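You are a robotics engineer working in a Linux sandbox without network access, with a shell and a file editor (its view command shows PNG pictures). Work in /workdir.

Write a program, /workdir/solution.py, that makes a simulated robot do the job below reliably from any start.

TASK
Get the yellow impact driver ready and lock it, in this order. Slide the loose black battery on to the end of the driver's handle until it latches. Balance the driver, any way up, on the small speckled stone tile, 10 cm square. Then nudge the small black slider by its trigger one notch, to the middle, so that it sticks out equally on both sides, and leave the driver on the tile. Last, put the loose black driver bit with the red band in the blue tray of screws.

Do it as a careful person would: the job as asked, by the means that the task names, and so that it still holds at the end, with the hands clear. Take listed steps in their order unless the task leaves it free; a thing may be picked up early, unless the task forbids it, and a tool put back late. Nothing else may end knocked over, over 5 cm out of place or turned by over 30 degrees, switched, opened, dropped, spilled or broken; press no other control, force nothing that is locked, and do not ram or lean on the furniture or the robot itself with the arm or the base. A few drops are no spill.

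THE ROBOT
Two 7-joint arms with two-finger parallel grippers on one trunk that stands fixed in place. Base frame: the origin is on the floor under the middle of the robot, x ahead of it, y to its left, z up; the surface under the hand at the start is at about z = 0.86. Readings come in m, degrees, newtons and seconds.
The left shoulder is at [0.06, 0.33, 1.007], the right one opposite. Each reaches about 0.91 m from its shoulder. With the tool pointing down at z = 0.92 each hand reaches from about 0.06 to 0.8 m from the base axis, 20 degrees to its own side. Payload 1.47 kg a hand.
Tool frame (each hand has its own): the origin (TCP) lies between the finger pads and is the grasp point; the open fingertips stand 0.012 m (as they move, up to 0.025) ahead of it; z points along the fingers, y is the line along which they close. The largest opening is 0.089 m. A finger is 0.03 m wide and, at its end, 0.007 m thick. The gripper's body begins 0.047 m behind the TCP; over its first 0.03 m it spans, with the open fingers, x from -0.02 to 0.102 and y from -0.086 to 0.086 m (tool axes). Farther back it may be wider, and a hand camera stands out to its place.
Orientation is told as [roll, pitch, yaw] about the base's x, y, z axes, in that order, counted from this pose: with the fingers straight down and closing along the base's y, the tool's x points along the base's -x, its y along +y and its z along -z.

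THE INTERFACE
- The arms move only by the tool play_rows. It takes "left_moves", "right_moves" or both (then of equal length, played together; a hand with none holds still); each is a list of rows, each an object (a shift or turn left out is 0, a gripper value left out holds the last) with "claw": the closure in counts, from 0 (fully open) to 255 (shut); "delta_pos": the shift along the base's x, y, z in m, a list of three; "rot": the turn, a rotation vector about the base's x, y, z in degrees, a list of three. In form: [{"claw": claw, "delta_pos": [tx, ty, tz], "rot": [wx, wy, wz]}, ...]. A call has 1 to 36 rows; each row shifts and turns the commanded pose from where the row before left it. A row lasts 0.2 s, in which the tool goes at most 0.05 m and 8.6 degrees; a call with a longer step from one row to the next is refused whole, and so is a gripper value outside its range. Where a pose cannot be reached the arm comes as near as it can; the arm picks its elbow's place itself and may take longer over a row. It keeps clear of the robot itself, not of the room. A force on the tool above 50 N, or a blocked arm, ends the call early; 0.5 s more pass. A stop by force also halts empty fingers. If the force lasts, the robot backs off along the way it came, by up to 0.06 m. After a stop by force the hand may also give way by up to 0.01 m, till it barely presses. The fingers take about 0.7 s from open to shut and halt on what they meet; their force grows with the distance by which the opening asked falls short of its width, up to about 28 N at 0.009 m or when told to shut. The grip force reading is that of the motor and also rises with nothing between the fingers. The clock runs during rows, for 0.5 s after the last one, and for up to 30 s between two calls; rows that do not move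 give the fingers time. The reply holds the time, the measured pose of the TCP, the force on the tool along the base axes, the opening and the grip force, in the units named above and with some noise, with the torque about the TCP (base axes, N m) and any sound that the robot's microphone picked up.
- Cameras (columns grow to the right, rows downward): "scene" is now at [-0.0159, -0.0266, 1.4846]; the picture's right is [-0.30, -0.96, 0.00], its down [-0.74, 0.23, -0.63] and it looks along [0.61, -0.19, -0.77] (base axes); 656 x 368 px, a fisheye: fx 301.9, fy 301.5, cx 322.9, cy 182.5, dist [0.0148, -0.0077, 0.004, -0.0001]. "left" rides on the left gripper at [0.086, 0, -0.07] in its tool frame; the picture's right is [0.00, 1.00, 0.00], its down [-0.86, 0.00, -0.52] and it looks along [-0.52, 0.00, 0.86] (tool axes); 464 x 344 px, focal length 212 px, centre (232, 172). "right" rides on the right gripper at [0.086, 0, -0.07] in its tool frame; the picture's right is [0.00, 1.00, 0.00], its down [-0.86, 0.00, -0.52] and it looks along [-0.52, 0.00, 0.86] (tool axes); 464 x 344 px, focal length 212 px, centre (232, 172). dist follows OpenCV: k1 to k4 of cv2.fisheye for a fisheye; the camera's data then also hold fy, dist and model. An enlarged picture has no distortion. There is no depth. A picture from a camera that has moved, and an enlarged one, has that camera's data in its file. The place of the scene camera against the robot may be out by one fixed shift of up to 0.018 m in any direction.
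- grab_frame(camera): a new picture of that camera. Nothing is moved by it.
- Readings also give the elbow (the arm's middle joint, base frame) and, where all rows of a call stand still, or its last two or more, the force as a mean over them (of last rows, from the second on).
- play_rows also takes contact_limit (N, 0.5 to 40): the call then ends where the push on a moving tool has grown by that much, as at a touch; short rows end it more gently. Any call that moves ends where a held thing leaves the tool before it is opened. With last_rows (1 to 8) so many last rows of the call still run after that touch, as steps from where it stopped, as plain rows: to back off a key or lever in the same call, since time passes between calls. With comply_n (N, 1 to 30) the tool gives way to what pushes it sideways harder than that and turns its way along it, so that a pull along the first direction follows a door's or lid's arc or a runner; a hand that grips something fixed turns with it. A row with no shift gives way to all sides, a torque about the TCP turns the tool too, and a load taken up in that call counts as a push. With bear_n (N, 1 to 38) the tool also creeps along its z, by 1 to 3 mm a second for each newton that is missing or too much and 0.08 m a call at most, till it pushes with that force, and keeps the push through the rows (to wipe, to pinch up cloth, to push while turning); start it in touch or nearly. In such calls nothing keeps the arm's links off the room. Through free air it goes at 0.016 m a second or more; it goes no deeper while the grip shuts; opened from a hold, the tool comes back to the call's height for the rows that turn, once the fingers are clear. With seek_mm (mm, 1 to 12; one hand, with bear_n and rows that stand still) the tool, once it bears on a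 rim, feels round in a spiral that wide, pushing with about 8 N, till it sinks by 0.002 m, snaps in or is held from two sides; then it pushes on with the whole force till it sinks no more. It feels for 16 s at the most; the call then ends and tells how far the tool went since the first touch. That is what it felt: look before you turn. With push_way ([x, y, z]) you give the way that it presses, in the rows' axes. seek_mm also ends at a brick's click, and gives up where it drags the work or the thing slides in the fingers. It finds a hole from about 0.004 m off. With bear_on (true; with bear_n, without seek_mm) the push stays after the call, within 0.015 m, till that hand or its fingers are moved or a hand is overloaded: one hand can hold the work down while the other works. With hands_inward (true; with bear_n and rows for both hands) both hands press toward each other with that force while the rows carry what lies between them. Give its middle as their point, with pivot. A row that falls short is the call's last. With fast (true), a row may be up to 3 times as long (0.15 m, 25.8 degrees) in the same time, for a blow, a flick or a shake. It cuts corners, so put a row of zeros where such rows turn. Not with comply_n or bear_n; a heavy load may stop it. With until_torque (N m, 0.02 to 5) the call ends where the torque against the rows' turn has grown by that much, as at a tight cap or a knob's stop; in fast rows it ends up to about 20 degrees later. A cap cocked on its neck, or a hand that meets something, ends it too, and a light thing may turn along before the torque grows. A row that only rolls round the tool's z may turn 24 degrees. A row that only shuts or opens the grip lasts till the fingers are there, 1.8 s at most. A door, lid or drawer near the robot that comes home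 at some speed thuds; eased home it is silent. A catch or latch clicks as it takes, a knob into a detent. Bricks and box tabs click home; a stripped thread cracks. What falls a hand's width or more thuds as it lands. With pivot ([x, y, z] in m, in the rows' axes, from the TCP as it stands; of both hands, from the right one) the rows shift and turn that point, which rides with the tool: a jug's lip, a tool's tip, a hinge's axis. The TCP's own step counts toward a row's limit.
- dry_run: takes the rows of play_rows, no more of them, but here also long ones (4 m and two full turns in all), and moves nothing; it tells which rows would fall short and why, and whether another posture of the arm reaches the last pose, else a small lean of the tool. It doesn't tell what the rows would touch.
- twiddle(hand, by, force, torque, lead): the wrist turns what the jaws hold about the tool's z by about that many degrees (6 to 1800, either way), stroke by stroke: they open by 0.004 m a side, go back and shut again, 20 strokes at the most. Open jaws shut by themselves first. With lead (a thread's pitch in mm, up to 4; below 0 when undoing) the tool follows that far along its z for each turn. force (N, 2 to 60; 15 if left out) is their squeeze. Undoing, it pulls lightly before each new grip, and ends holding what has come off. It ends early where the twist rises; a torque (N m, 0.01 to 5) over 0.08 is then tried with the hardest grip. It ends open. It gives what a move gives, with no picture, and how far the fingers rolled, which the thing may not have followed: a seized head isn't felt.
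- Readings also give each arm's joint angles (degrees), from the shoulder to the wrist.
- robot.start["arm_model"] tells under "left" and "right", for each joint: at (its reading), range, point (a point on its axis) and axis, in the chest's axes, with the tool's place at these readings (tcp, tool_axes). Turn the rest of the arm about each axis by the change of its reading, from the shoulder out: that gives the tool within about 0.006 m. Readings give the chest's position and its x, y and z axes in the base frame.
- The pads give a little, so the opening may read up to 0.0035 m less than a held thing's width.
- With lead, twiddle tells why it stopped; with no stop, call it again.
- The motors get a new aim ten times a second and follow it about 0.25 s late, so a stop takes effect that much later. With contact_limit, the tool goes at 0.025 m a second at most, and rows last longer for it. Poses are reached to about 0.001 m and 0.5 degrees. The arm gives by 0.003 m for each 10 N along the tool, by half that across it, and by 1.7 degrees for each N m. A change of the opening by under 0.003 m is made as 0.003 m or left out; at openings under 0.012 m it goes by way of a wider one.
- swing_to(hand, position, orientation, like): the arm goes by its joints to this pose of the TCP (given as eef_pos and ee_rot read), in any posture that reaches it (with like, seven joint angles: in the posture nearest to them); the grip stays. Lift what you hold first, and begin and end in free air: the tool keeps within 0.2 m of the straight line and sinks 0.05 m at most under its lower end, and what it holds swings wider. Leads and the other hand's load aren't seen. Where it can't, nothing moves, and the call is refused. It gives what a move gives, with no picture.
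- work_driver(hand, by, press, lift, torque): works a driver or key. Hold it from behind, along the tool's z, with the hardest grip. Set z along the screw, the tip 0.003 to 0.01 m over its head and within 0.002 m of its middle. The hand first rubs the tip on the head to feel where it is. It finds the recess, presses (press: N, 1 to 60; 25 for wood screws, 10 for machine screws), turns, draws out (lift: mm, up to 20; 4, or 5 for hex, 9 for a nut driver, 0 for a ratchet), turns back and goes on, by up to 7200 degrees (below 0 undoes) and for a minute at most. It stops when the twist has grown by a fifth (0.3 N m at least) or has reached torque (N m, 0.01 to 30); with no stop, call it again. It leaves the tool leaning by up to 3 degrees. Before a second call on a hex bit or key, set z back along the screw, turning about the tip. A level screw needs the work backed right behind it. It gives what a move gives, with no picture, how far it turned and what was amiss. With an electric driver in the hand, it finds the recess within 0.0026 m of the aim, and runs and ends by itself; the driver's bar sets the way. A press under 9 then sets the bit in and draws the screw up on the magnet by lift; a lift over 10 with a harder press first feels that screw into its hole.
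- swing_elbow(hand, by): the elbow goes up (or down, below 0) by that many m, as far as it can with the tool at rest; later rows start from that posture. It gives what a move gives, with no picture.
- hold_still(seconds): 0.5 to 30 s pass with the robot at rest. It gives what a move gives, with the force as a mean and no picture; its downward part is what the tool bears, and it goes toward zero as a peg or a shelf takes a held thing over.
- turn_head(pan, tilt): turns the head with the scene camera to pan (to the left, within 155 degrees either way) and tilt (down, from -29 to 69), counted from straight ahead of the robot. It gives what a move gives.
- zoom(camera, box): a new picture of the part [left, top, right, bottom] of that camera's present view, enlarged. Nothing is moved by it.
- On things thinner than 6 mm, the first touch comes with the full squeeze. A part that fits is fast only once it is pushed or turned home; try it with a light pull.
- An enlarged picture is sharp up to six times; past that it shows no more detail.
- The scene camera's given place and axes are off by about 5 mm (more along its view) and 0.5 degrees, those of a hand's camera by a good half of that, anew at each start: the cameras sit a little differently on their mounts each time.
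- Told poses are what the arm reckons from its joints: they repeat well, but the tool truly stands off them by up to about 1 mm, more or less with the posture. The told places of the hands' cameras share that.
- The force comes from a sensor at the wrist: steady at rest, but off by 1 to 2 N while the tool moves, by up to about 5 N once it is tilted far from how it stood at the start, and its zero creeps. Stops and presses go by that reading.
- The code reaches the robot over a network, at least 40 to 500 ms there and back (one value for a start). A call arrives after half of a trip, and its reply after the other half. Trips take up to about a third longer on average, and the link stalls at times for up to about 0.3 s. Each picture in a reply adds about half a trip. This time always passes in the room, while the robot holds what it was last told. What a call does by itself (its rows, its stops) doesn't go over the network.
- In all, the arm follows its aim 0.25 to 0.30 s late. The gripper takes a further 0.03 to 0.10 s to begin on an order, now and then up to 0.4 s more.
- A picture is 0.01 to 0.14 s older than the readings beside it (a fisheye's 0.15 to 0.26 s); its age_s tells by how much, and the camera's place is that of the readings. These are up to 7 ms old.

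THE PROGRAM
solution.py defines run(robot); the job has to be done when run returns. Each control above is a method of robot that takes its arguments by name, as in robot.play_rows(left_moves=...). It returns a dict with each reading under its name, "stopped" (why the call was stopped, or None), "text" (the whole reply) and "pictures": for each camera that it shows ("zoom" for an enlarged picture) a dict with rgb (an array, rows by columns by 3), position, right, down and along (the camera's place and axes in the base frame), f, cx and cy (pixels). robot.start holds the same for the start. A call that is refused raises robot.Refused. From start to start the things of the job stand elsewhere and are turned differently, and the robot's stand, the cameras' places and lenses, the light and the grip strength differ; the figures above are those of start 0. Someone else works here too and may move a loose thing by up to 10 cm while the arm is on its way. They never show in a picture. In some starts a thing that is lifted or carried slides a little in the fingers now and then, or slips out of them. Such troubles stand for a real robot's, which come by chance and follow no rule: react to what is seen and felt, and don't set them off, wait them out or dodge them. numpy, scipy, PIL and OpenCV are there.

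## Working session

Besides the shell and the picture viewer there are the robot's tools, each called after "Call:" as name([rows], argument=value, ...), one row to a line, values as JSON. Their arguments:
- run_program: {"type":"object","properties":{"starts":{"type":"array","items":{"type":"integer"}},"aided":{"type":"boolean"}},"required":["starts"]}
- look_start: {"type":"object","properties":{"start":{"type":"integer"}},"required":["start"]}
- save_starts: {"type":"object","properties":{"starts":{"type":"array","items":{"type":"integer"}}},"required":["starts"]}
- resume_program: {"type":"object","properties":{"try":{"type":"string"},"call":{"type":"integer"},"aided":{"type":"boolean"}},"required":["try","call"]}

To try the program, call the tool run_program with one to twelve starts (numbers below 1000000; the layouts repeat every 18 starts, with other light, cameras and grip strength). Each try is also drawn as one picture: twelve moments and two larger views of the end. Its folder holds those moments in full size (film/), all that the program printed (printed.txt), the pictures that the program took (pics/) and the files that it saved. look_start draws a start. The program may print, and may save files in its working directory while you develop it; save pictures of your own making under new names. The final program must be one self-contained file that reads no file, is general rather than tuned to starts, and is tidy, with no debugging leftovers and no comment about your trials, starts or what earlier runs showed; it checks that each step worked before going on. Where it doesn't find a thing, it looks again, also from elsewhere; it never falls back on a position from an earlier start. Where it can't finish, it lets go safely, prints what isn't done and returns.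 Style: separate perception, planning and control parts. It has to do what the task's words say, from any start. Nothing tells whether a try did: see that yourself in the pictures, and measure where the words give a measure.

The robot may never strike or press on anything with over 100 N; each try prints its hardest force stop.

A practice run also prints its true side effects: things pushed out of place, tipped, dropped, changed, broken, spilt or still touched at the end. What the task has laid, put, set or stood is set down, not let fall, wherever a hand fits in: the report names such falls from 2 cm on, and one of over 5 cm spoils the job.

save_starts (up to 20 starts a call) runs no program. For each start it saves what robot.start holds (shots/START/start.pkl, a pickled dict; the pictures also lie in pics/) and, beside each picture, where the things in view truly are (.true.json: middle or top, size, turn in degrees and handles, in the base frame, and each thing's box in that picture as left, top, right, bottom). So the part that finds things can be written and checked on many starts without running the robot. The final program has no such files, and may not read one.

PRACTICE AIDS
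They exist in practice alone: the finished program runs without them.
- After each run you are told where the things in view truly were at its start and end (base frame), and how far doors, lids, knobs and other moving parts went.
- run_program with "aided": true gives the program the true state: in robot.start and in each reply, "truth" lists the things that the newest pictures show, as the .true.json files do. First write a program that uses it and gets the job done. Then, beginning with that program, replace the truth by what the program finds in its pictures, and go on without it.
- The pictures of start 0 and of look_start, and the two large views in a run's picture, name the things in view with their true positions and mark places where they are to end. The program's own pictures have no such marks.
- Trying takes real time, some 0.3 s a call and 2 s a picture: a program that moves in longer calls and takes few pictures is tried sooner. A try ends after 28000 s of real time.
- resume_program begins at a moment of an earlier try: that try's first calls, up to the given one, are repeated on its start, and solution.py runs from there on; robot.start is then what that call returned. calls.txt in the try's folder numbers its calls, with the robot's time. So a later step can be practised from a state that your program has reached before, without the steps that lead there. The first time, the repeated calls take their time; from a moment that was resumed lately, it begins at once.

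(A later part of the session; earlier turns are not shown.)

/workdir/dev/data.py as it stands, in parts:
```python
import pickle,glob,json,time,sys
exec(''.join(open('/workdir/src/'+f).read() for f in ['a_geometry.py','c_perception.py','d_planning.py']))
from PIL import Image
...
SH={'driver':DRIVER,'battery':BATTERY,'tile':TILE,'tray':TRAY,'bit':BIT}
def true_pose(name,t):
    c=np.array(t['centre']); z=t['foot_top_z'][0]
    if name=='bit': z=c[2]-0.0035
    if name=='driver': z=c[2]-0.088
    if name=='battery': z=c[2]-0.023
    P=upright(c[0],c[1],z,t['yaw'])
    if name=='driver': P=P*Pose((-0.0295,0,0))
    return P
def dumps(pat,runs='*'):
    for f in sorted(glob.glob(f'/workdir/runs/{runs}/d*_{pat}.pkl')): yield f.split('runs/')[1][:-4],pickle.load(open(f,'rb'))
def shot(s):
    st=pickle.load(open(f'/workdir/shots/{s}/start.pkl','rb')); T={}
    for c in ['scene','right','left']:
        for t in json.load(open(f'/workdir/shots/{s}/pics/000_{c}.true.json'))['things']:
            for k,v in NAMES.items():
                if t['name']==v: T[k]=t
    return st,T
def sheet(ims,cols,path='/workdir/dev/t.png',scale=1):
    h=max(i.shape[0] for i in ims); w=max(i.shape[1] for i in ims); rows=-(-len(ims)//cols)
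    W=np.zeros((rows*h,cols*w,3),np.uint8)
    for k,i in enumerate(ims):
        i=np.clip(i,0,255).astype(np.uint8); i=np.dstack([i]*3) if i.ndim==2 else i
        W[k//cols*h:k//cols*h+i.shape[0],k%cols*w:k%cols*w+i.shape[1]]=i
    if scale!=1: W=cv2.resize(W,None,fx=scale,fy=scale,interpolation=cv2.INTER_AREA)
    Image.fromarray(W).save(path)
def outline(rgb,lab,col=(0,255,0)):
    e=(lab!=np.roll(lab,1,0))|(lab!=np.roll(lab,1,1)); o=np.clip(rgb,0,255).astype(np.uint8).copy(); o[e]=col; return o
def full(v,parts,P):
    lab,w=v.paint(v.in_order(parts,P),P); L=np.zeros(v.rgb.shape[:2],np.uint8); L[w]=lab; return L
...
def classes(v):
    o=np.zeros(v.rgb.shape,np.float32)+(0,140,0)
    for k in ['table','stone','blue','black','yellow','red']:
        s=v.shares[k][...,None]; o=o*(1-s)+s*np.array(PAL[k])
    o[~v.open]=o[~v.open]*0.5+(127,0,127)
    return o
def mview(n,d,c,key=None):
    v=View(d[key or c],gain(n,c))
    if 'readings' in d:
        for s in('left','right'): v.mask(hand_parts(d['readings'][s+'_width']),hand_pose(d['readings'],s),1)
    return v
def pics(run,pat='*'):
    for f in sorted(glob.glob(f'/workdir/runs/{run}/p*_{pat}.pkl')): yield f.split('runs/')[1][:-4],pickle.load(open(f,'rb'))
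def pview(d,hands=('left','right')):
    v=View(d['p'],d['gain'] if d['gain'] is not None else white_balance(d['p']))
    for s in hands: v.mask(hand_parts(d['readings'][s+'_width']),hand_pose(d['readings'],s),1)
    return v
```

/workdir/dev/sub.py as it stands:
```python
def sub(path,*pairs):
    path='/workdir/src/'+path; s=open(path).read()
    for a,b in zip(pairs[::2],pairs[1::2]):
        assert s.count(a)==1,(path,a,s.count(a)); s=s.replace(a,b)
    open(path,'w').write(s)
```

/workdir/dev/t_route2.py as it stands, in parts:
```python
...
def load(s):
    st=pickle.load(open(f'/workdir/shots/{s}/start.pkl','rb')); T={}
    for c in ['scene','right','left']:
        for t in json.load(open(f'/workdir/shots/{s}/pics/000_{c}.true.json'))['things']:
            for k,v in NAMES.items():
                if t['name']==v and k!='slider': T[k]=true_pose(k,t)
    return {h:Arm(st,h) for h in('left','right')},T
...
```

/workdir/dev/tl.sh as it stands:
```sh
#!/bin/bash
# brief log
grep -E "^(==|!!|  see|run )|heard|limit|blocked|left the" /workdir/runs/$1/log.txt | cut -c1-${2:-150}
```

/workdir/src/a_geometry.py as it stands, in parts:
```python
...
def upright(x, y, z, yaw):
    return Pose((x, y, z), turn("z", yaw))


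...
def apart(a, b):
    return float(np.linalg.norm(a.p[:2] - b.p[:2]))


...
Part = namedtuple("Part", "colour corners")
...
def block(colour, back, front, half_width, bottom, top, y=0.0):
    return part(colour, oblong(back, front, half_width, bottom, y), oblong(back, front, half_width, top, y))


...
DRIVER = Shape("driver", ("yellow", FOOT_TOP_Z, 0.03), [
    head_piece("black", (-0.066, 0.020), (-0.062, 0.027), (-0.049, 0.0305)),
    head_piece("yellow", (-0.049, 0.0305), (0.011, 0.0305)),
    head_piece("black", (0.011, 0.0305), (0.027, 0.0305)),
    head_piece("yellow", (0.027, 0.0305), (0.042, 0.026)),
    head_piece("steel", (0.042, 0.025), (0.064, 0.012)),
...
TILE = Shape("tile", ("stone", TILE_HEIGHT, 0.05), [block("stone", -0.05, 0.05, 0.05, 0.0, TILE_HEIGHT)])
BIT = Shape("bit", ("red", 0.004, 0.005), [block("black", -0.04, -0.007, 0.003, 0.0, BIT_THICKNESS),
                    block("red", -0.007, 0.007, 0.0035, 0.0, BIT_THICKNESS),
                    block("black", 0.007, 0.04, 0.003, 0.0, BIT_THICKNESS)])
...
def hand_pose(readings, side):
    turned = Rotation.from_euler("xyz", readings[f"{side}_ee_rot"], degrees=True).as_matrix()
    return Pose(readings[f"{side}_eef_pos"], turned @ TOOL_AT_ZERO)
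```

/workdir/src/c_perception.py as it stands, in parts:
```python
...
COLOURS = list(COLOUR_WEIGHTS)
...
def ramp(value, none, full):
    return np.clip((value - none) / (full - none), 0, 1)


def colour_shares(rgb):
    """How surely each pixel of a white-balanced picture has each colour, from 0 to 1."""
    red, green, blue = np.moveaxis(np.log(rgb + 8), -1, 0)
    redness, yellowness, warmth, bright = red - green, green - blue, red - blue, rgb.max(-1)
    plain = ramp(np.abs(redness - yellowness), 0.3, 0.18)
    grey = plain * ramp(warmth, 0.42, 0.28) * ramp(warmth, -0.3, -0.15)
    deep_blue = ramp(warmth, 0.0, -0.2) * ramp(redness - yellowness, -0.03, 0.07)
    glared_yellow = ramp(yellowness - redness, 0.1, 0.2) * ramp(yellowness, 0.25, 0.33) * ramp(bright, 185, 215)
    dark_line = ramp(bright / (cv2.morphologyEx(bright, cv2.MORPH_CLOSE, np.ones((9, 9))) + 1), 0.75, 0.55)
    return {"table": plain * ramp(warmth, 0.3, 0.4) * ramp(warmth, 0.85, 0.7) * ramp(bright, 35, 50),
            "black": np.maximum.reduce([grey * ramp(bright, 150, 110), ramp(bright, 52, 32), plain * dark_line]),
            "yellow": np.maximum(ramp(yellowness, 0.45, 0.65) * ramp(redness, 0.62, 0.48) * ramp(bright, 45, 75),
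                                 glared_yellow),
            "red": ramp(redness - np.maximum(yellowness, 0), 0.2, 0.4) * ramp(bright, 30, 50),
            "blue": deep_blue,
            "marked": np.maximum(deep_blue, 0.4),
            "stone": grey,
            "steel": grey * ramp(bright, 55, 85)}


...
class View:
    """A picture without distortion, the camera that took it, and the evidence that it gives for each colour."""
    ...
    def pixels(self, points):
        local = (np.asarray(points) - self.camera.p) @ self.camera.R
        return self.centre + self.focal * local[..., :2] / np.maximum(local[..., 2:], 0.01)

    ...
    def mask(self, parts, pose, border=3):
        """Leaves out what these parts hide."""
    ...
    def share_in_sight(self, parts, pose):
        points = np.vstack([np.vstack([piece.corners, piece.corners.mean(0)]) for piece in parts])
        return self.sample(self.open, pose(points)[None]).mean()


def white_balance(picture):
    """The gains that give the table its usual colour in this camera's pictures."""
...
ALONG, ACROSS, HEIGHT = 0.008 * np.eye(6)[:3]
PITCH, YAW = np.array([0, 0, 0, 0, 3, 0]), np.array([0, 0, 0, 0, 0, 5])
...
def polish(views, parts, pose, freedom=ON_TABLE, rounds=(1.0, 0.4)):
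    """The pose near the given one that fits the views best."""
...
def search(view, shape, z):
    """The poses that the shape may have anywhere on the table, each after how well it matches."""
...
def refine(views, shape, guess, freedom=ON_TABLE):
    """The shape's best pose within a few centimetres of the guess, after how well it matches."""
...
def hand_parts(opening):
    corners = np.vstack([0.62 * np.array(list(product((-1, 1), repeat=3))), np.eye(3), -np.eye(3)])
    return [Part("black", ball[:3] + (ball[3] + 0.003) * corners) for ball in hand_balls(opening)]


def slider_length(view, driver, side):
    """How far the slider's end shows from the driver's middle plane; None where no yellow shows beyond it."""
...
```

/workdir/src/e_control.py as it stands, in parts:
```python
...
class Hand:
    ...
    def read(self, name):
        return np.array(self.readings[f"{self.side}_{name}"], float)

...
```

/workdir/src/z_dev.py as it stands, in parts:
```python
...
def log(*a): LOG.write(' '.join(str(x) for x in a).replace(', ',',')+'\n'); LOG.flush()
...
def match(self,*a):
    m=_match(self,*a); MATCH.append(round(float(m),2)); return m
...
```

```bash
cd /workdir; for s in 18 19 21 24; do echo "--- $s"; grep -E "slider_offset|nudge" runs/022_start$s/log.txt | cut -c1-120; done; cat runs/022_start19/printed.txt; ls runs/*/ | grep -i -E "slider" | head -40
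```

```text
--- 18
  see#9 slider_offset -> -0.0039 
  see#14 slider_offset -> -0.0027 
== nudge_slider -0.0027
  see#15 slider_offset -> -0.0030 
  see#16 slider_offset -> -0.0030 
  see#17 slider_offset -> -0.0029 
  see#18 slider_offset -> -0.0029 
  see#19 slider_offset -> -0.0025 
  see#20 slider_offset -> -0.0013 
  see#21 slider_offset -> -0.0005 
  see#22 slider_offset -> -0.0005 
  see#23 slider_offset -> -0.0004 
  see#24 slider_offset -> 0.0002 
  see#25 slider_offset -> -0.0004 
--- 19
  see#9 slider_offset -> -0.0038 
  see#15 slider_offset -> -0.0031 
== nudge_slider -0.0031
  see#16 slider_offset -> -0.0031 
  see#17 slider_offset -> -0.0031 
  see#18 slider_offset -> -0.0030 
  see#19 slider_offset -> -0.0030 
  see#20 slider_offset -> -0.0026 
  see#21 slider_offset -> -0.0022 
  see#22 slider_offset -> -0.0011 
  see#23 slider_offset -> -0.0009 
  see#24 slider_offset -> -0.0001 
  see#25 slider_offset -> -0.0000 
--- 21
  see#9 slider_offset -> -0.0038 
  see#15 slider_offset -> -0.0030 
== nudge_slider -0.0030
  see#16 slider_offset -> -0.0027 
  see#17 slider_offset -> -0.0022 
  see#18 slider_offset -> -0.0018 
  see#19 slider_offset -> -0.0005 
  see#20 slider_offset -> -0.0005 
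  see#21 slider_offset -> -0.0005 
  see#22 slider_offset -> 0.0002 
  see#23 slider_offset -> -0.0006 
--- 24
  see#11 slider_offset -> -0.0039 
  see#16 slider_offset -> -0.0026 
== nudge_slider -0.0026
  see#17 slider_offset -> -0.0024 
  see#18 slider_offset -> -0.0024 
  see#19 slider_offset -> -0.0024 
  see#20 slider_offset -> -0.0025 
  see#21 slider_offset -> -0.0021 
  see#22 slider_offset -> -0.0009 
  see#23 slider_offset -> -0.0005 
  see#24 slider_offset -> -0.0005 
  see#25 slider_offset -> -0.0001 
  see#26 slider_offset -> -0.0006 
   slide_battery (0, 17) None
The battery is latched.
The driver stands on the tile.
The slider is 0.0 mm from the middle.
The bit lies in the tray.
d008_slider.pkl
d007_slider.pkl
d012_slider.pkl
d013_slider.pkl
d014_slider.pkl
d015_slider.pkl
d016_slider.pkl
d017_slider.pkl
d018_slider.pkl
d019_slider.pkl
d020_slider.pkl
d005_slider.pkl
d010_slider.pkl
d013_slider.pkl
d014_slider.pkl
d015_slider.pkl
d016_slider.pkl
d017_slider.pkl
d018_slider.pkl
d019_slider.pkl
d020_slider.pkl
d021_slider.pkl
d022_slider.pkl
d023_slider.pkl
d010_slider.pkl
d015_slider.pkl
d016_slider.pkl
d017_slider.pkl
d018_slider.pkl
d019_slider.pkl
d020_slider.pkl
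d021_slider.pkl
d022_slider.pkl
d023_slider.pkl
d024_slider.pkl
d007_slider.pkl
d012_slider.pkl
d013_slider.pkl
d014_slider.pkl
d015_slider.pkl
```

```bash
cd /workdir; cat > dev/t.py <<'E'
exec(open('/workdir/dev/data.py').read())
ims=[]
for r,ks in (('022_start18',(9,14,25)),('022_start19',(9,15,25)),('022_start21',(9,15,23)),('022_start24',(11,16,26))):
    for k in ks:
        d=pickle.load(open(f'/workdir/runs/{r}/p{k:03d}_slider_offset_left.pkl','rb')); ims.append(d['p']['rgb']*d['gain'])
print(ims[0].shape)
sheet(ims,3,scale=0.8 if ims[0].shape[1]<700 else 0.6)
E
python dev/t.py
```

```text
(344, 464, 3)
```

View /workdir/dev/t.png

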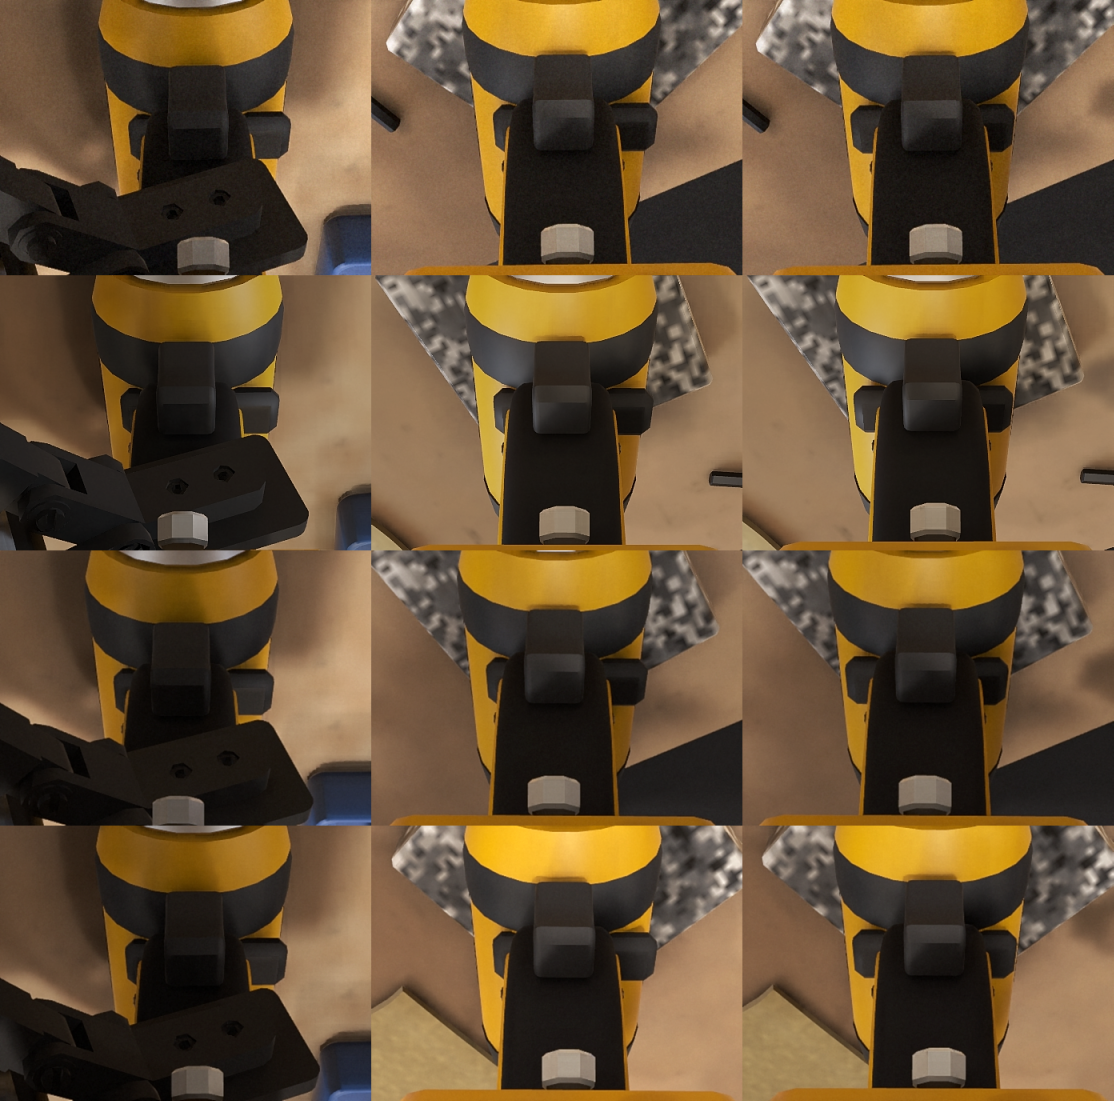

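```bash
cd /workdir; cat > dev/t_sl2.py <<'E'
exec(open('/workdir/dev/data.py').read())
import re
def guess_for(r,k):
    # last driver pose seen before picture k
    P=None
    for l in open(f'/workdir/runs/{r}/log.txt'):
        m=re.match(r'  see#(\d+) (look left driver|look_at_foot|look right driver).*-> \[(.*)\]/([-\d.]+)',l)
        if m and int(m[1])<k:
            p=[float(x) for x in m[3].split(',')]; P=upright(p[0],p[1],0.88 if p[2]>0.875 else 0.86,float(m[4]))
    return P
YEL=[Part(c if c=='yellow' else 'nothing',x) for c,x in DRIVER.parts]
COVER=[block('black',-0.009,0.011,0.04,0.053,0.063)]
def fit(v,G):
    P=polish([v],DRIVER.parts,G,(ALONG,ACROSS,HEIGHT,YAW),rounds=(0.5,))
    import copy
    w=copy.deepcopy(v); w.mask(COVER,P)
    w.evidence[...,[i for i,c in enumerate(COLOURS) if c!='yellow']]=0
    return polish([w],DRIVER.parts,P,(ALONG,ACROSS,HEIGHT,YAW),rounds=(0.3,0.1))
if __name__=='__main__':
  ims=[]
  for r,end in (('022_start18',-0.6),('022_start19',-0.7),('022_start21',-0.4),('022_start24',-0.6)):
    print(r,end,end=': ')
    L=list(pics(r,'slider_offset_left'))
    for i,(n,d) in enumerate(L):
        k=int(n.split('/')[1][1:4]); v=pview(d); G=guess_for(r,k); P=fit(v,G)
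        ll=[slider_length(v,P,s) for s in(-1,1)]
        print('%s|%s'%tuple('-' if l is None else '%.1f'%(1000*l) for l in ll),end='  ')
        if i in(0,1,len(L)-1): ims.append(outline(v.rgb,full(v,DRIVER.parts,P)))
    print()
  sheet(ims,3,scale=0.9)
E
python dev/t_sl2.py
```

```text
022_start18 -0.6: 29.3|21.0  29.5|22.3  -|22.1  -|21.9  -|22.1  -|22.0  -|22.5  -|23.8  -|24.8  -|24.7  -|24.8  -|25.4  26.1|25.6  
022_start19 -0.7: 28.6|22.1  -|21.9  -|22.0  -|21.8  -|21.8  -|21.8  -|22.3  -|22.8  -|24.0  -|24.0  -|25.1  -|25.2  
022_start21 -0.4: -|21.3  -|21.8  -|21.9  -|22.6  -|23.0  -|24.4  -|24.5  -|24.7  -|25.3  26.3|25.6  
022_start24 -0.6: 28.9|21.1  29.7|22.4  -|22.2  -|22.2  -|22.2  -|22.3  -|22.8  -|24.1  -|24.3  -|24.6  -|25.5  26.0|25.6  
```

View /workdir/dev/t.png

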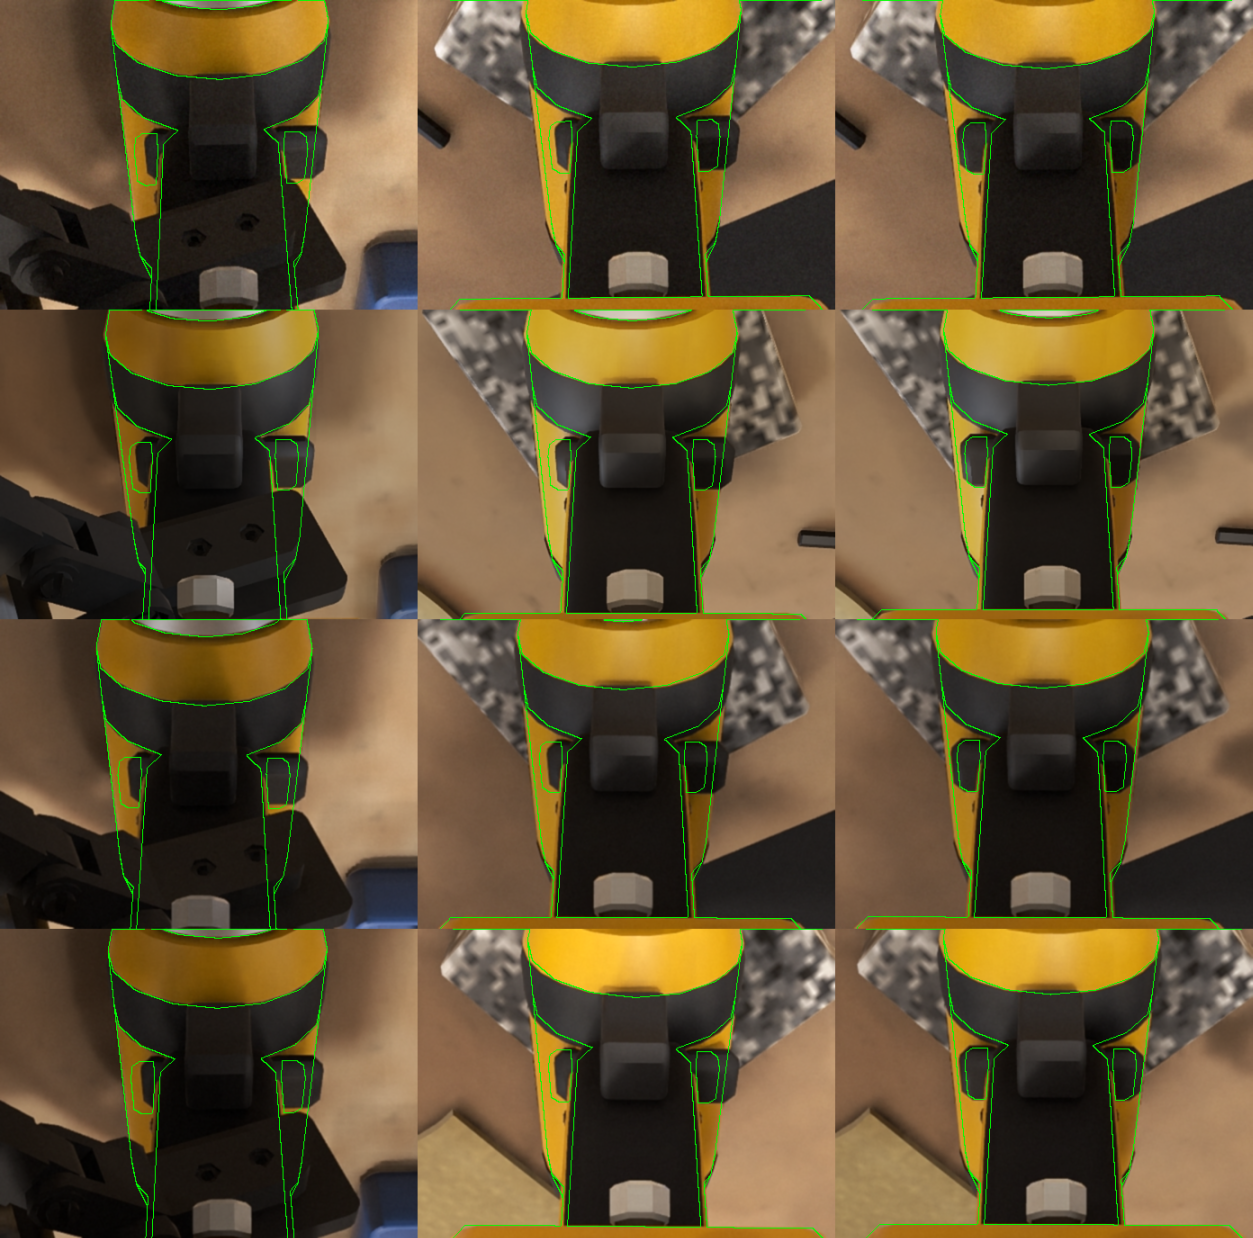

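```bash
cd /workdir; for s in 18 21 24; do echo "--- $s"; sed -n '/== nudge_slider/,/== survey/p' runs/022_start$s/log.txt | cut -c1-110 | awk 'NR>5' ; done; grep -h -A3 -i "slider" runs/019_start*/printed.txt | head -0
```

```text
--- 18
  see#15 slider_offset -> -0.0030 
 236.9 r p p[0.3267,0.0421,0.9444] F[-0.2,-0.5,-0.4] M[0.07,-0.04,0.0] w0.0000  
  see#16 slider_offset -> -0.0030 
 239.8 r p p[0.3266,0.0429,0.9442] F[-0.3,-0.2,-0.2] M[0.02,-0.04,-0.02] w0.0000  
  see#17 slider_offset -> -0.0029 
 242.8 r p p[0.3276,0.044,0.9443] F[-0.5,-0.5,-0.2] M[0.03,-0.06,-0.04] w0.0000  
  see#18 slider_offset -> -0.0029 
 245.7 r p p[0.3275,0.0445,0.9442] F[-0.3,-2.0,-0.3] M[0.06,-0.05,-0.03] w0.0000  
  see#19 slider_offset -> -0.0025 
 248.6 r p p[0.328,0.0458,0.9442] F[-1.6,-1.2,-0.4] M[0.08,-0.06,-0.01] w0.0000  
  see#20 slider_offset -> -0.0013 
 251.7 r p p[0.3288,0.0468,0.9441] F[-1.3,-1.1,-0.1] M[0.04,-0.02,0.02] w0.0000  
  see#21 slider_offset -> -0.0005 
 254.6 r p p[0.3288,0.0467,0.9441] F[-0.5,-0.5,-0.2] M[0.03,-0.03,0.0] w0.0000  
  see#22 slider_offset -> -0.0005 
 257.4 r p p[0.3288,0.0468,0.9441] F[0.0,-0.3,-0.1] M[0.03,-0.01,0.0] w0.0000  
  see#23 slider_offset -> -0.0004 
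 260.4 r p p[0.3292,0.0473,0.9442] F[-1.2,-1.1,0.0] M[0.0,0.02,0.03] w0.0000  
  see#24 slider_offset -> 0.0002 
 262.1 r p p[0.3162,0.0249,0.9447] F[-0.2,0.0,-0.2] M[0.01,-0.02,-0.02] w0.0000  
 263.2 r p p[0.3073,0.0068,0.975] F[0.1,-0.3,-0.2] M[0.04,0.01,0.01] w0.0000  
  see#25 slider_offset -> -0.0004 
 265.0 l p p[0.3735,0.0826,1.0862] F[0.4,0.8,-0.2] M[-0.12,0.07,0.05] w0.0808  
 266.2 l p p[0.3735,0.0826,1.0863] F[0.2,0.7,-0.3] M[-0.1,0.05,0.04] w0.0888  
 267.5 l p p[0.3896,0.0726,1.1377] F[0.1,0.7,-0.5] M[-0.09,0.03,0.04] w0.0888  
== survey
--- 21
  see#16 slider_offset -> -0.0027 
 204.0 r p p[0.2756,0.0304,0.9447] F[-0.2,-0.3,0.4] M[-0.15,0.06,0.04] w0.0000  
  see#17 slider_offset -> -0.0022 
 206.4 r p p[0.2753,0.031,0.9448] F[-0.3,-0.8,0.6] M[-0.16,0.06,0.05] w0.0000  
  see#18 slider_offset -> -0.0018 
 209.0 r p p[0.2764,0.0318,0.9447] F[-0.5,-1.1,1.1] M[-0.13,0.05,0.05] w0.0000  
  see#19 slider_offset -> -0.0005 
 211.5 r p p[0.2762,0.0321,0.9447] F[-0.3,-0.2,0.7] M[-0.14,0.06,0.06] w0.0000  
  see#20 slider_offset -> -0.0005 
 214.0 r p p[0.2762,0.0321,0.9447] F[-0.4,-0.1,0.7] M[-0.15,0.07,0.07] w0.0000  
  see#21 slider_offset -> -0.0005 
 216.5 r p p[0.2769,0.0332,0.9447] F[-0.3,-0.1,0.5] M[-0.14,0.06,0.07] w0.0000  
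  see#22 slider_offset -> 0.0002 
 217.9 r p p[0.2655,0.0122,0.9448] F[0.2,0.9,0.6] M[-0.2,0.07,0.02] w0.0000  
 219.1 r p p[0.2544,-0.0047,0.9741] F[0.2,0.1,0.3] M[-0.1,0.05,0.06] w0.0000  
  see#23 slider_offset -> -0.0006 
 220.6 l p p[0.3225,0.07,1.0853] F[0.7,1.3,1.1] M[-0.22,0.05,0.06] w0.0817  
 221.7 l p p[0.3224,0.0701,1.0853] F[0.8,1.3,1.1] M[-0.21,0.07,0.06] w0.0886  
 222.8 l p p[0.3388,0.0611,1.1374] F[0.7,1.2,0.7] M[-0.2,0.06,0.05] w0.0886  
== survey
--- 24
 197.5 r p p[0.395,0.1775,0.9433] F[1.9,-0.4,1.1] M[-0.09,0.21,0.23] w0.0000  
  see#17 slider_offset -> -0.0024 
 201.3 r p p[0.3953,0.1793,0.9444] F[1.8,-0.1,1.5] M[-0.13,0.24,0.21] w0.0000  
  see#18 slider_offset -> -0.0024 
 203.9 r p p[0.3963,0.1801,0.9445] F[1.6,-0.2,1.6] M[-0.12,0.2,0.21] w0.0000  
  see#19 slider_offset -> -0.0024 
 206.4 r p p[0.3969,0.1815,0.9447] F[1.2,-1.0,1.8] M[-0.09,0.21,0.23] w0.0000  
  see#20 slider_offset -> -0.0025 
 209.1 r p p[0.3972,0.1818,0.9447] F[1.6,-1.9,1.5] M[-0.12,0.22,0.21] w0.0000  
  see#21 slider_offset -> -0.0021 
 211.7 r p p[0.3976,0.1826,0.9446] F[0.9,-1.7,1.5] M[-0.12,0.21,0.2] w0.0000  
  see#22 slider_offset -> -0.0009 
 214.3 r p p[0.3979,0.1829,0.9447] F[1.2,-1.8,1.5] M[-0.12,0.21,0.2] w0.0000  
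  see#23 slider_offset -> -0.0005 
 216.9 r p p[0.3974,0.1833,0.9447] F[1.5,-1.5,1.4] M[-0.11,0.2,0.19] w0.0000  
  see#24 slider_offset -> -0.0005 
 219.5 r p p[0.3982,0.1843,0.9445] F[0.6,-1.4,1.6] M[-0.13,0.21,0.21] w0.0000  
  see#25 slider_offset -> -0.0001 
 220.9 r p p[0.3866,0.1612,0.9445] F[1.6,-0.1,1.3] M[-0.1,0.21,0.19] w0.0000  
 221.9 r p p[0.3757,0.144,0.9739] F[1.8,-0.1,1.5] M[-0.13,0.25,0.21] w0.0000  
  see#26 slider_offset -> -0.0006 
 223.9 l p p[0.4431,0.2202,1.0864] F[0.2,-0.2,-0.1] M[0.05,0.04,0.0] w0.0807  
 225.1 l p p[0.4431,0.2202,1.0865] F[0.1,-0.1,-0.2] M[0.03,0.03,0.0] w0.0888  
 226.2 l p p[0.4587,0.211,1.1376] F[0.2,-0.2,-0.2] M[0.04,0.04,0.0] w0.0888  
== survey
```

```bash
cd /workdir; cat > dev/t.py <<'E'
exec(open('/workdir/dev/data.py').read())
ld=lambda k,r='022_start21':pickle.load(open(glob.glob(f'/workdir/runs/{r}/p{k:03d}_*.pkl')[0],'rb'))
ims=[]
for k in (30,33):
    d=ld(k); v=pview(d,())
    m,P=refine([v],BIT,upright(0.60,0.011,0.864,90)); print(k,m,P.p,P.yaw,[ (round(a,2),b.p.round(3)) for a,b in search(v,BIT,0.86)])
    c=v.pixels(P.p).astype(int); h=45 if k==30 else 110
    for im in (v.rgb,outline(classes(v),full(v,BIT.parts,P))): ims.append(cv2.resize(np.clip(im,0,255).astype(np.uint8)[max(c[1]-h,0):c[1]+h,max(c[0]-h,0):c[0]+h],(330,330)))
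for k,p in ((63,(0.7178,-0.3034)),(99,(0.7256,0.0575))):
    d=ld(k); v=pview(d); P=upright(*p,0.86,0); print(v.match(TILE,P))
    ims.append(cv2.resize(outline(v.rgb,full(v,TILE.parts,P)),(330,330))); ims.append(cv2.resize(classes(v),(330,330)))
sheet(ims,4)
E
python dev/t.py
```

```text
30 0.48343676 [0.5982022  0.01037552 0.864     ] 90.52830234653283 [(np.float32(0.49), array([0.602, 0.011, 0.86 ]))]
33 0.47564986 [0.59857931 0.01189492 0.864     ] 89.86747521457285 [(np.float32(0.48), array([0.603, 0.012, 0.86 ]))]
0.22600263
0.2653585
```

View /workdir/dev/t.png

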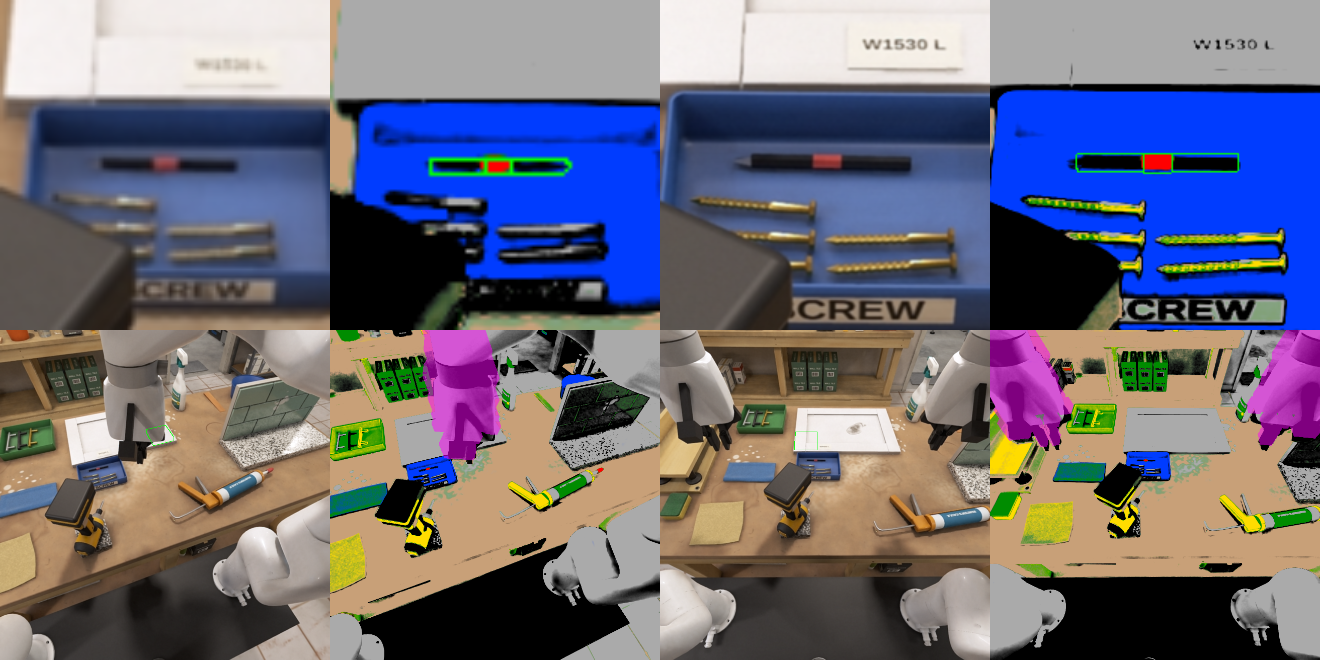

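```bash
cd /workdir; cat dev/t_eyes2.py | head -40; ls shots | wc -l; cat > dev/t_m.py <<'E'
exec(open('/workdir/dev/data.py').read())
import os
names=sys.argv[1].split(',')
R={n:[] for n in names}
def views():
    for s in sorted(os.listdir('/workdir/shots'),key=int):
        st,T=shot(s)
        for c in('left','right'):
            yield s+c[0],View(st['pictures'][c],white_balance(st['pictures'][c])),T,st,c
    for n,d in dumps('survey'):
        if 'd001' in n and 'readings' in d: yield n[:11]+'s',mview(n,d,'scene'),d['truth'],None,'scene'
for n,v,T,st,c in views():
    if st:
        for s in('left','right'): v.mask(hand_parts(0.089),hand_pose(st,s),1)
    for k in names:
        if k not in T: continue
        P=true_pose(k,T[k]); f=search(v,SH[k],0.86)
        t=max([m for m,p in f if apart(p,P)<0.03],default=-1); o=max([m for m,p in f if apart(p,P)>=0.03],default=-1)
        R[k].append((n,c,t,o,v.share_in_sight(SH[k].parts,P)))
for k in names:
    for c in('scene','left','right'):
        r=[x for x in R[k] if x[1]==c]
        print(k,c,'true',np.sort([x[2] for x in r if x[4]>0.9]).round(2).tolist()); print('   false',np.sort([x[3] for x in r])[-6:].astype(float).round(2).tolist())
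E
time python dev/t_m.py tile,bit
```

```text
exec(open('/workdir/dev/data.py').read())
np.set_printoptions(suppress=True,linewidth=200)
class R: pass
def eyes(n,d):
    e=Eyes.__new__(Eyes); e.readings=d['readings']; e.gains={c:gain(n,c) for c in('scene','left','right')}; e.picture=lambda c,box=None:d['p']; return e
ims=[];rng=np.random.default_rng(0)
for n,d in dumps('foot','019*'):
    T=true_pose('driver',d['truth']['driver']); o=[]
    for i in range(2):
        P=eyes(n,d).look_at_foot(T*upright(*rng.normal(0,0.004,2),0,rng.normal(0,3)))
        if P is None: o.append(None); continue
        c=np.array(d['truth']['driver']['centre']); o.append(np.r_[T.R.T@(P((0.0295,0,0.088))-c)*1000,rotation_vector(T.R.T@P.R)].round(1))
    print(n[4:17],'tilt',d['truth']['driver']['tilt'],*o)
    if n[4:16] in('start16/d006','start16/d007','start11/d009'): v=eyes(n,d).view('left'); ims+=[outline(v.rgb,full(v,DRIVER.parts,P))]
sheet(ims,3,scale=1.25)
18
tile scene true [0.7799999713897705, 0.800000011920929, 0.800000011920929, 0.8100000023841858, 0.8100000023841858, 0.8299999833106995, 0.8299999833106995]
   false [0.26, 0.29, 0.31, 0.31, 0.32, 0.34]
tile left true [0.8899999856948853, 0.8999999761581421, 0.8999999761581421, 0.9100000262260437, 0.9100000262260437, 0.9100000262260437, 0.9100000262260437, 0.9100000262260437, 0.9200000166893005, 0.9300000071525574, 0.9300000071525574, 0.9399999976158142, 0.9399999976158142, 0.9399999976158142, 0.9399999976158142, 0.949999988079071, 0.949999988079071, 0.9599999785423279]
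   false [0.58, 0.61, 0.63, 0.67, 0.72, 0.84]
tile right true [0.6499999761581421, 0.7599999904632568, 0.7699999809265137, 0.7699999809265137, 0.7799999713897705, 0.7799999713897705, 0.7900000214576721, 0.7900000214576721, 0.8100000023841858, 0.8199999928474426, 0.8500000238418579, 0.8600000143051147, 0.8600000143051147, 0.8600000143051147, 0.8700000047683716, 0.8799999952316284]
   false [0.39, 0.39, 0.39, 0.41, 0.42, 0.69]
bit scene true [0.20999999344348907, 0.4300000071525574, 0.44999998807907104, 0.49000000953674316, 0.5099999904632568, 0.550000011920929, 0.5799999833106995]
   false [-0.13, -0.1, 0.0, 0.06, 0.14, 0.27]
bit left true [-0.029999999329447746, 0.2199999988079071, 0.23000000417232513, 0.25, 0.25999999046325684, 0.3400000035762787, 0.3700000047683716, 0.3799999952316284, 0.41999998688697815, 0.4300000071525574, 0.44999998807907104, 0.4699999988079071, 0.5199999809265137, 0.6000000238418579, 0.6100000143051147, 0.6499999761581421, 0.6700000166893005]
   false [-0.41, -0.39, -0.39, -0.22, -0.2, -0.18]
bit right true [0.009999999776482582, 0.11999999731779099, 0.17000000178813934, 0.2199999988079071, 0.27000001072883606, 0.27000001072883606, 0.3100000023841858, 0.36000001430511475, 0.3700000047683716, 0.3799999952316284, 0.4000000059604645, 0.4099999964237213, 0.46000000834465027, 0.550000011920929]
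   false [-0.41, -0.38, -0.37, -0.37, -0.36, -0.24]
real	0m10.586s
user	0m10.545s
sys	0m0.212s
```

```bash
cd /workdir; cat > /tmp/e.py <<'E'
exec(open('/workdir/dev/sub.py').read())
sub('c_perception.py','''    return {"table": plain''','''    shade = np.log(bright + 8)
    speckled = ramp(cv2.blur(np.abs(shade - cv2.blur(shade, (9, 9))), (7, 7)), 0.03, 0.07)
    return {"table": plain''','''            "stone": grey,''','''            "stone": grey * (0.4 + 0.6 * speckled),''')
E
python /tmp/e.py; sed -i 's/np.sort(\[x\[2\] for x in r if x\[4\]>0.9\]).round/np.sort([x[2] for x in r if x[4]>0.9]).astype(float).round/' dev/t_m.py; cat >> dev/t_m.py <<'E'
    print([(x[0],round(float(x[3]),2)) for x in R[k] if x[3]>0.4])
E
python dev/t_m.py tile
```

```text
tile scene true [0.74, 0.76, 0.78, 0.78, 0.81, 0.82, 0.83]
   false [-0.15, -0.15, -0.12, -0.1, -0.08, 0.15]
tile left true [0.4, 0.5, 0.68, 0.72, 0.79, 0.88, 0.89, 0.89, 0.89, 0.9, 0.9, 0.9, 0.9, 0.91, 0.91, 0.91, 0.93, 0.94]
   false [0.03, 0.06, 0.11, 0.23, 0.27, 0.32]
tile right true [0.72, 0.74, 0.75, 0.76, 0.76, 0.77, 0.77, 0.78, 0.79, 0.79, 0.83, 0.83, 0.85, 0.85, 0.87, 0.89]
   false [0.22, 0.24, 0.25, 0.28, 0.42, 0.54]
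[('3r', 0.54), ('16r', 0.42)]
```

```bash
cd /workdir; cat > dev/t.py <<'E'
exec(open('/workdir/dev/data.py').read())
ims=[];R=[]
for s in range(18):
    st,T=shot(s); v=View(st['pictures']['left'],white_balance(st['pictures']['left'])); P=true_pose('tile',T['tile']); m,Q=refine([v],TILE,P); R.append((m,s,v,Q))
def crop(v,Q,h=60):
    c=v.pixels(Q((0,0,0.02))).astype(int)
    return [cv2.resize(np.clip(im,0,255).astype(np.uint8)[max(c[1]-h,0):c[1]+h,max(c[0]-h,0):c[0]+h],(220,220)) for im in (v.rgb,np.dstack([v.shares['stone']*255]*3))]
for m,s,v,Q in sorted(R,key=lambda r:r[0])[:5]: print(s,m); ims+=crop(v,Q)
st,T=shot(3); v=View(st['pictures']['right'],white_balance(st['pictures']['right'])); P=true_pose('tile',T['tile'])
m,Q=max([f for f in search(v,TILE,0.86) if apart(f[1],P)>0.03],key=lambda f:f[0]); print(m,Q.p); ims+=crop(v,Q)
for r,k in(('022_start18',11),('022_start19',11),('022_start21',11),('022_start24',13),('022_start21',12),('022_start19',12)):
    d=pickle.load(open(glob.glob(f'/workdir/runs/{r}/p{k:03d}_*.pkl')[0],'rb')); v=pview(d)
    ims+=[cv2.resize(np.clip(im,0,255).astype(np.uint8),(220,220)) for im in (v.rgb,np.dstack([v.shares['stone']*255]*3))]
sheet(ims,6)
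E
python dev/t.py
```

```text
0 0.40340406
17 0.5039412
8 0.6809532
2 0.7205379
13 0.79072934
0.29010934 [0.72456644 0.06760457 0.86      ]
```

View /workdir/dev/t.png

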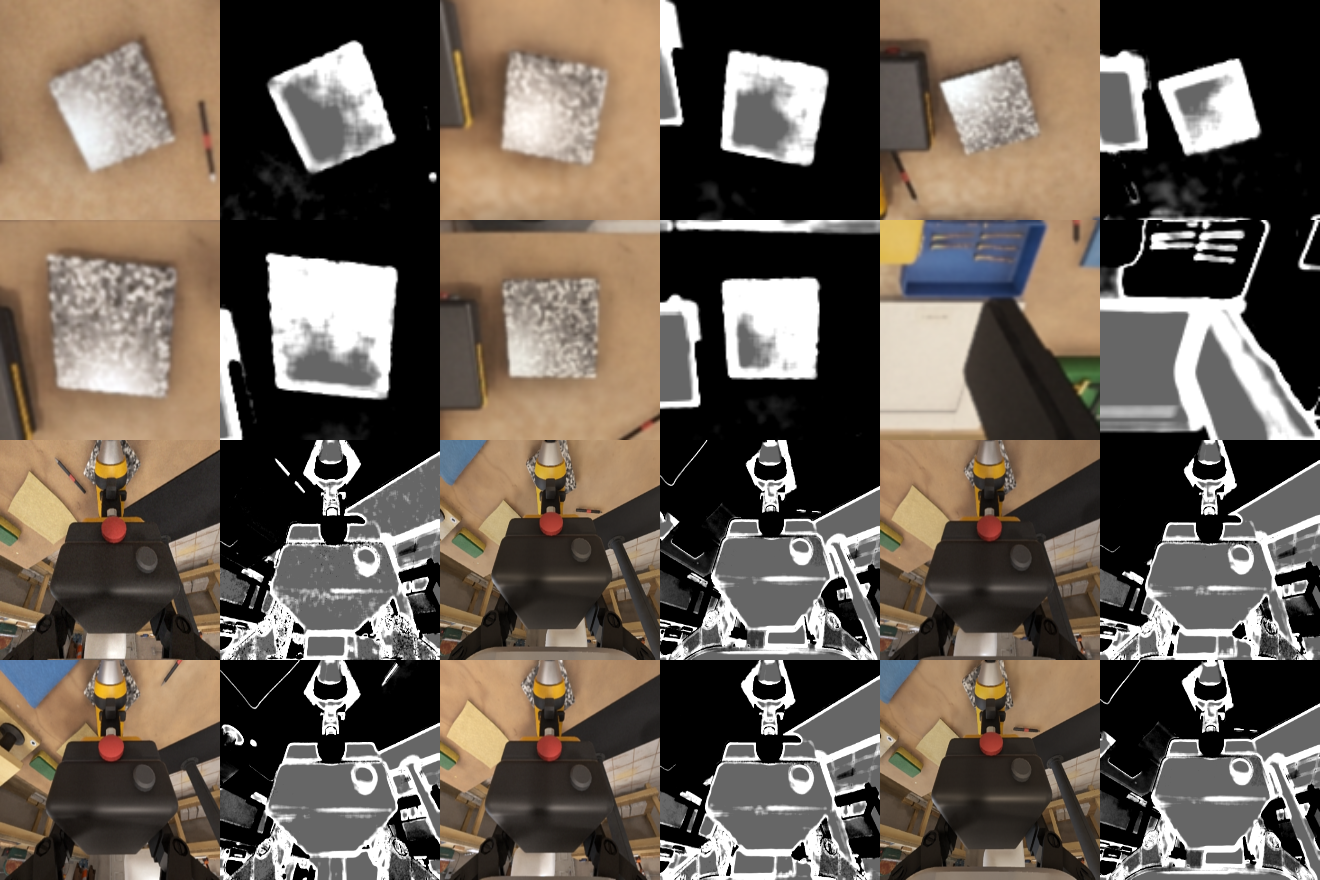

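```bash
cd /workdir; sed -i 's/grey \* (0.4 + 0.6 \* speckled)/grey * (0.65 + 0.35 * speckled)/' src/c_perception.py; python dev/t_m.py tile; cat dev/sub.py; cat runs/022_start21/calls.txt | head -12; cat runs/022_start24/printed.txt;  bash dev/tl.sh 022_start24 | grep -v slider_off | head -70
```

```text
tile scene true [0.76, 0.77, 0.79, 0.79, 0.81, 0.82, 0.83]
   false [0.1, 0.12, 0.12, 0.14, 0.14, 0.14]
tile left true [0.63, 0.68, 0.78, 0.82, 0.86, 0.89, 0.9, 0.9, 0.9, 0.91, 0.91, 0.91, 0.91, 0.91, 0.92, 0.92, 0.93, 0.94]
   false [0.23, 0.27, 0.27, 0.33, 0.53, 0.6]
tile right true [0.7, 0.76, 0.77, 0.77, 0.77, 0.77, 0.77, 0.78, 0.8, 0.81, 0.84, 0.84, 0.85, 0.86, 0.87, 0.89]
   false [0.13, 0.17, 0.22, 0.29, 0.32, 0.41]
[('2r', 0.41), ('9l', 0.53), ('13l', 0.6)]
def sub(path,*pairs):
    path='/workdir/src/'+path; s=open(path).read()
    for a,b in zip(pairs[::2],pairs[1::2]):
        assert s.count(a)==1,(path,a,s.count(a)); s=s.replace(a,b)
    open(path,'w').write(s)
1 0.2 s dry_run
2 2.4 s play_rows
3 2.6 s dry_run
4 3.7 s play_rows
5 5.1 s turn_head
6 5.2 s zoom
7 5.7 s grab_frame
8 5.9 s grab_frame
9 10.1 s play_rows
10 10.5 s dry_run
11 18.4 s play_rows
12 19.3 s play_rows
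   slide_battery (0, 17) None
The battery is latched.
The driver stands on the tile.
The slider is 0.6 mm from the middle.
The bit lies in the tray.
== let_go
== survey
  see#3 find driver None -> [0.4186,-0.1012,0.86]/179.6 [0.73]
  see#3 find battery None -> [0.3147,-0.0302,0.86]/-179.5 [0.78]
  see#3 find tile None -> [0.4229,0.2302,0.86]/-165.3 [0.68]
  see#3 find tray None -> [0.5755,0.0478,0.86]/89.8 [0.68]
  see#5 find bit None -> [0.3859,0.0754,0.86]/115.1 [0.18]
== hold_handle
== approach right driver
  see#6 look right driver   -> [0.4217,-0.0944,0.86]/179.6 [0.76]
  see#7 look right driver   -> [0.4216,-0.0952,0.86]/179.6 [0.75]
== fetch_battery
== approach left battery
  see#8 look left battery   -> [0.31,-0.0288,0.86]/179.4 [0.9]
  see#9 look left battery   -> [0.3107,-0.0286,0.86]/179.5 [0.85]
== take left battery 0.0740
== lift left 0.0250 4.0000
  see#10 look_at_foot -> [0.4183,-0.0984,0.86]/178.2 tilt[0.0,-0.4] [0.92]
== slide_battery 0 17
  95.4 l f p[0.4156,-0.1002,1.066] F[-0.47,1.11,11.83] M[0.42,0.15,0.05] w0.0741 ['heard: snap'] 
== take left driver 0.0740
== balance_driver
== lift left 0.0420 14.0000
  see#12 look_in_hand left driver -> [0.4181,-0.0991,0.9042]/178.1 [0.66]
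  see#13 look left tile  -> [0.4207,0.2259,0.86]/-166.1 [0.84]
  see#14 look_in_hand left driver -> [0.4252,0.2296,0.9025]/-30.1 tilt[-0.0,0.3] [0.51]
== set_down left
  see#15 look left driver -> [0.4234,0.2306,0.88]/-29.1 [0.55]
== steady_driver
== nudge_slider -0.0026
== survey
  see#30 find driver -> [0.4235,0.2332,0.88]/-31.4 [-1.0]
  see#30 find tile -> [0.4241,0.2308,0.86]/-167.2 [0.54]
  see#30 find tray -> [0.5761,0.0486,0.86]/-90.7 [0.64]
  see#33 find bit -> [0.3857,0.076,0.86]/114.0 [0.09]
== stow_bit
== approach left bit
  see#34 look left bit   -> [0.3881,0.077,0.86]/115.3 [0.74]
  see#35 look left bit   -> [0.3883,0.0762,0.86]/114.9 [0.81]
== set_down left
== survey bit
  see#39 find driver -> [0.4242,0.2335,0.88]/-31.1 [-1.0]
  see#39 find tile -> [0.4233,0.2306,0.86]/-165.4 [0.54]
  see#39 find tray -> [0.5749,0.0495,0.86]/-89.9 [0.62]
  see#40 find bit -> [0.5692,0.0177,0.86]/-91.1 [-0.12]
```

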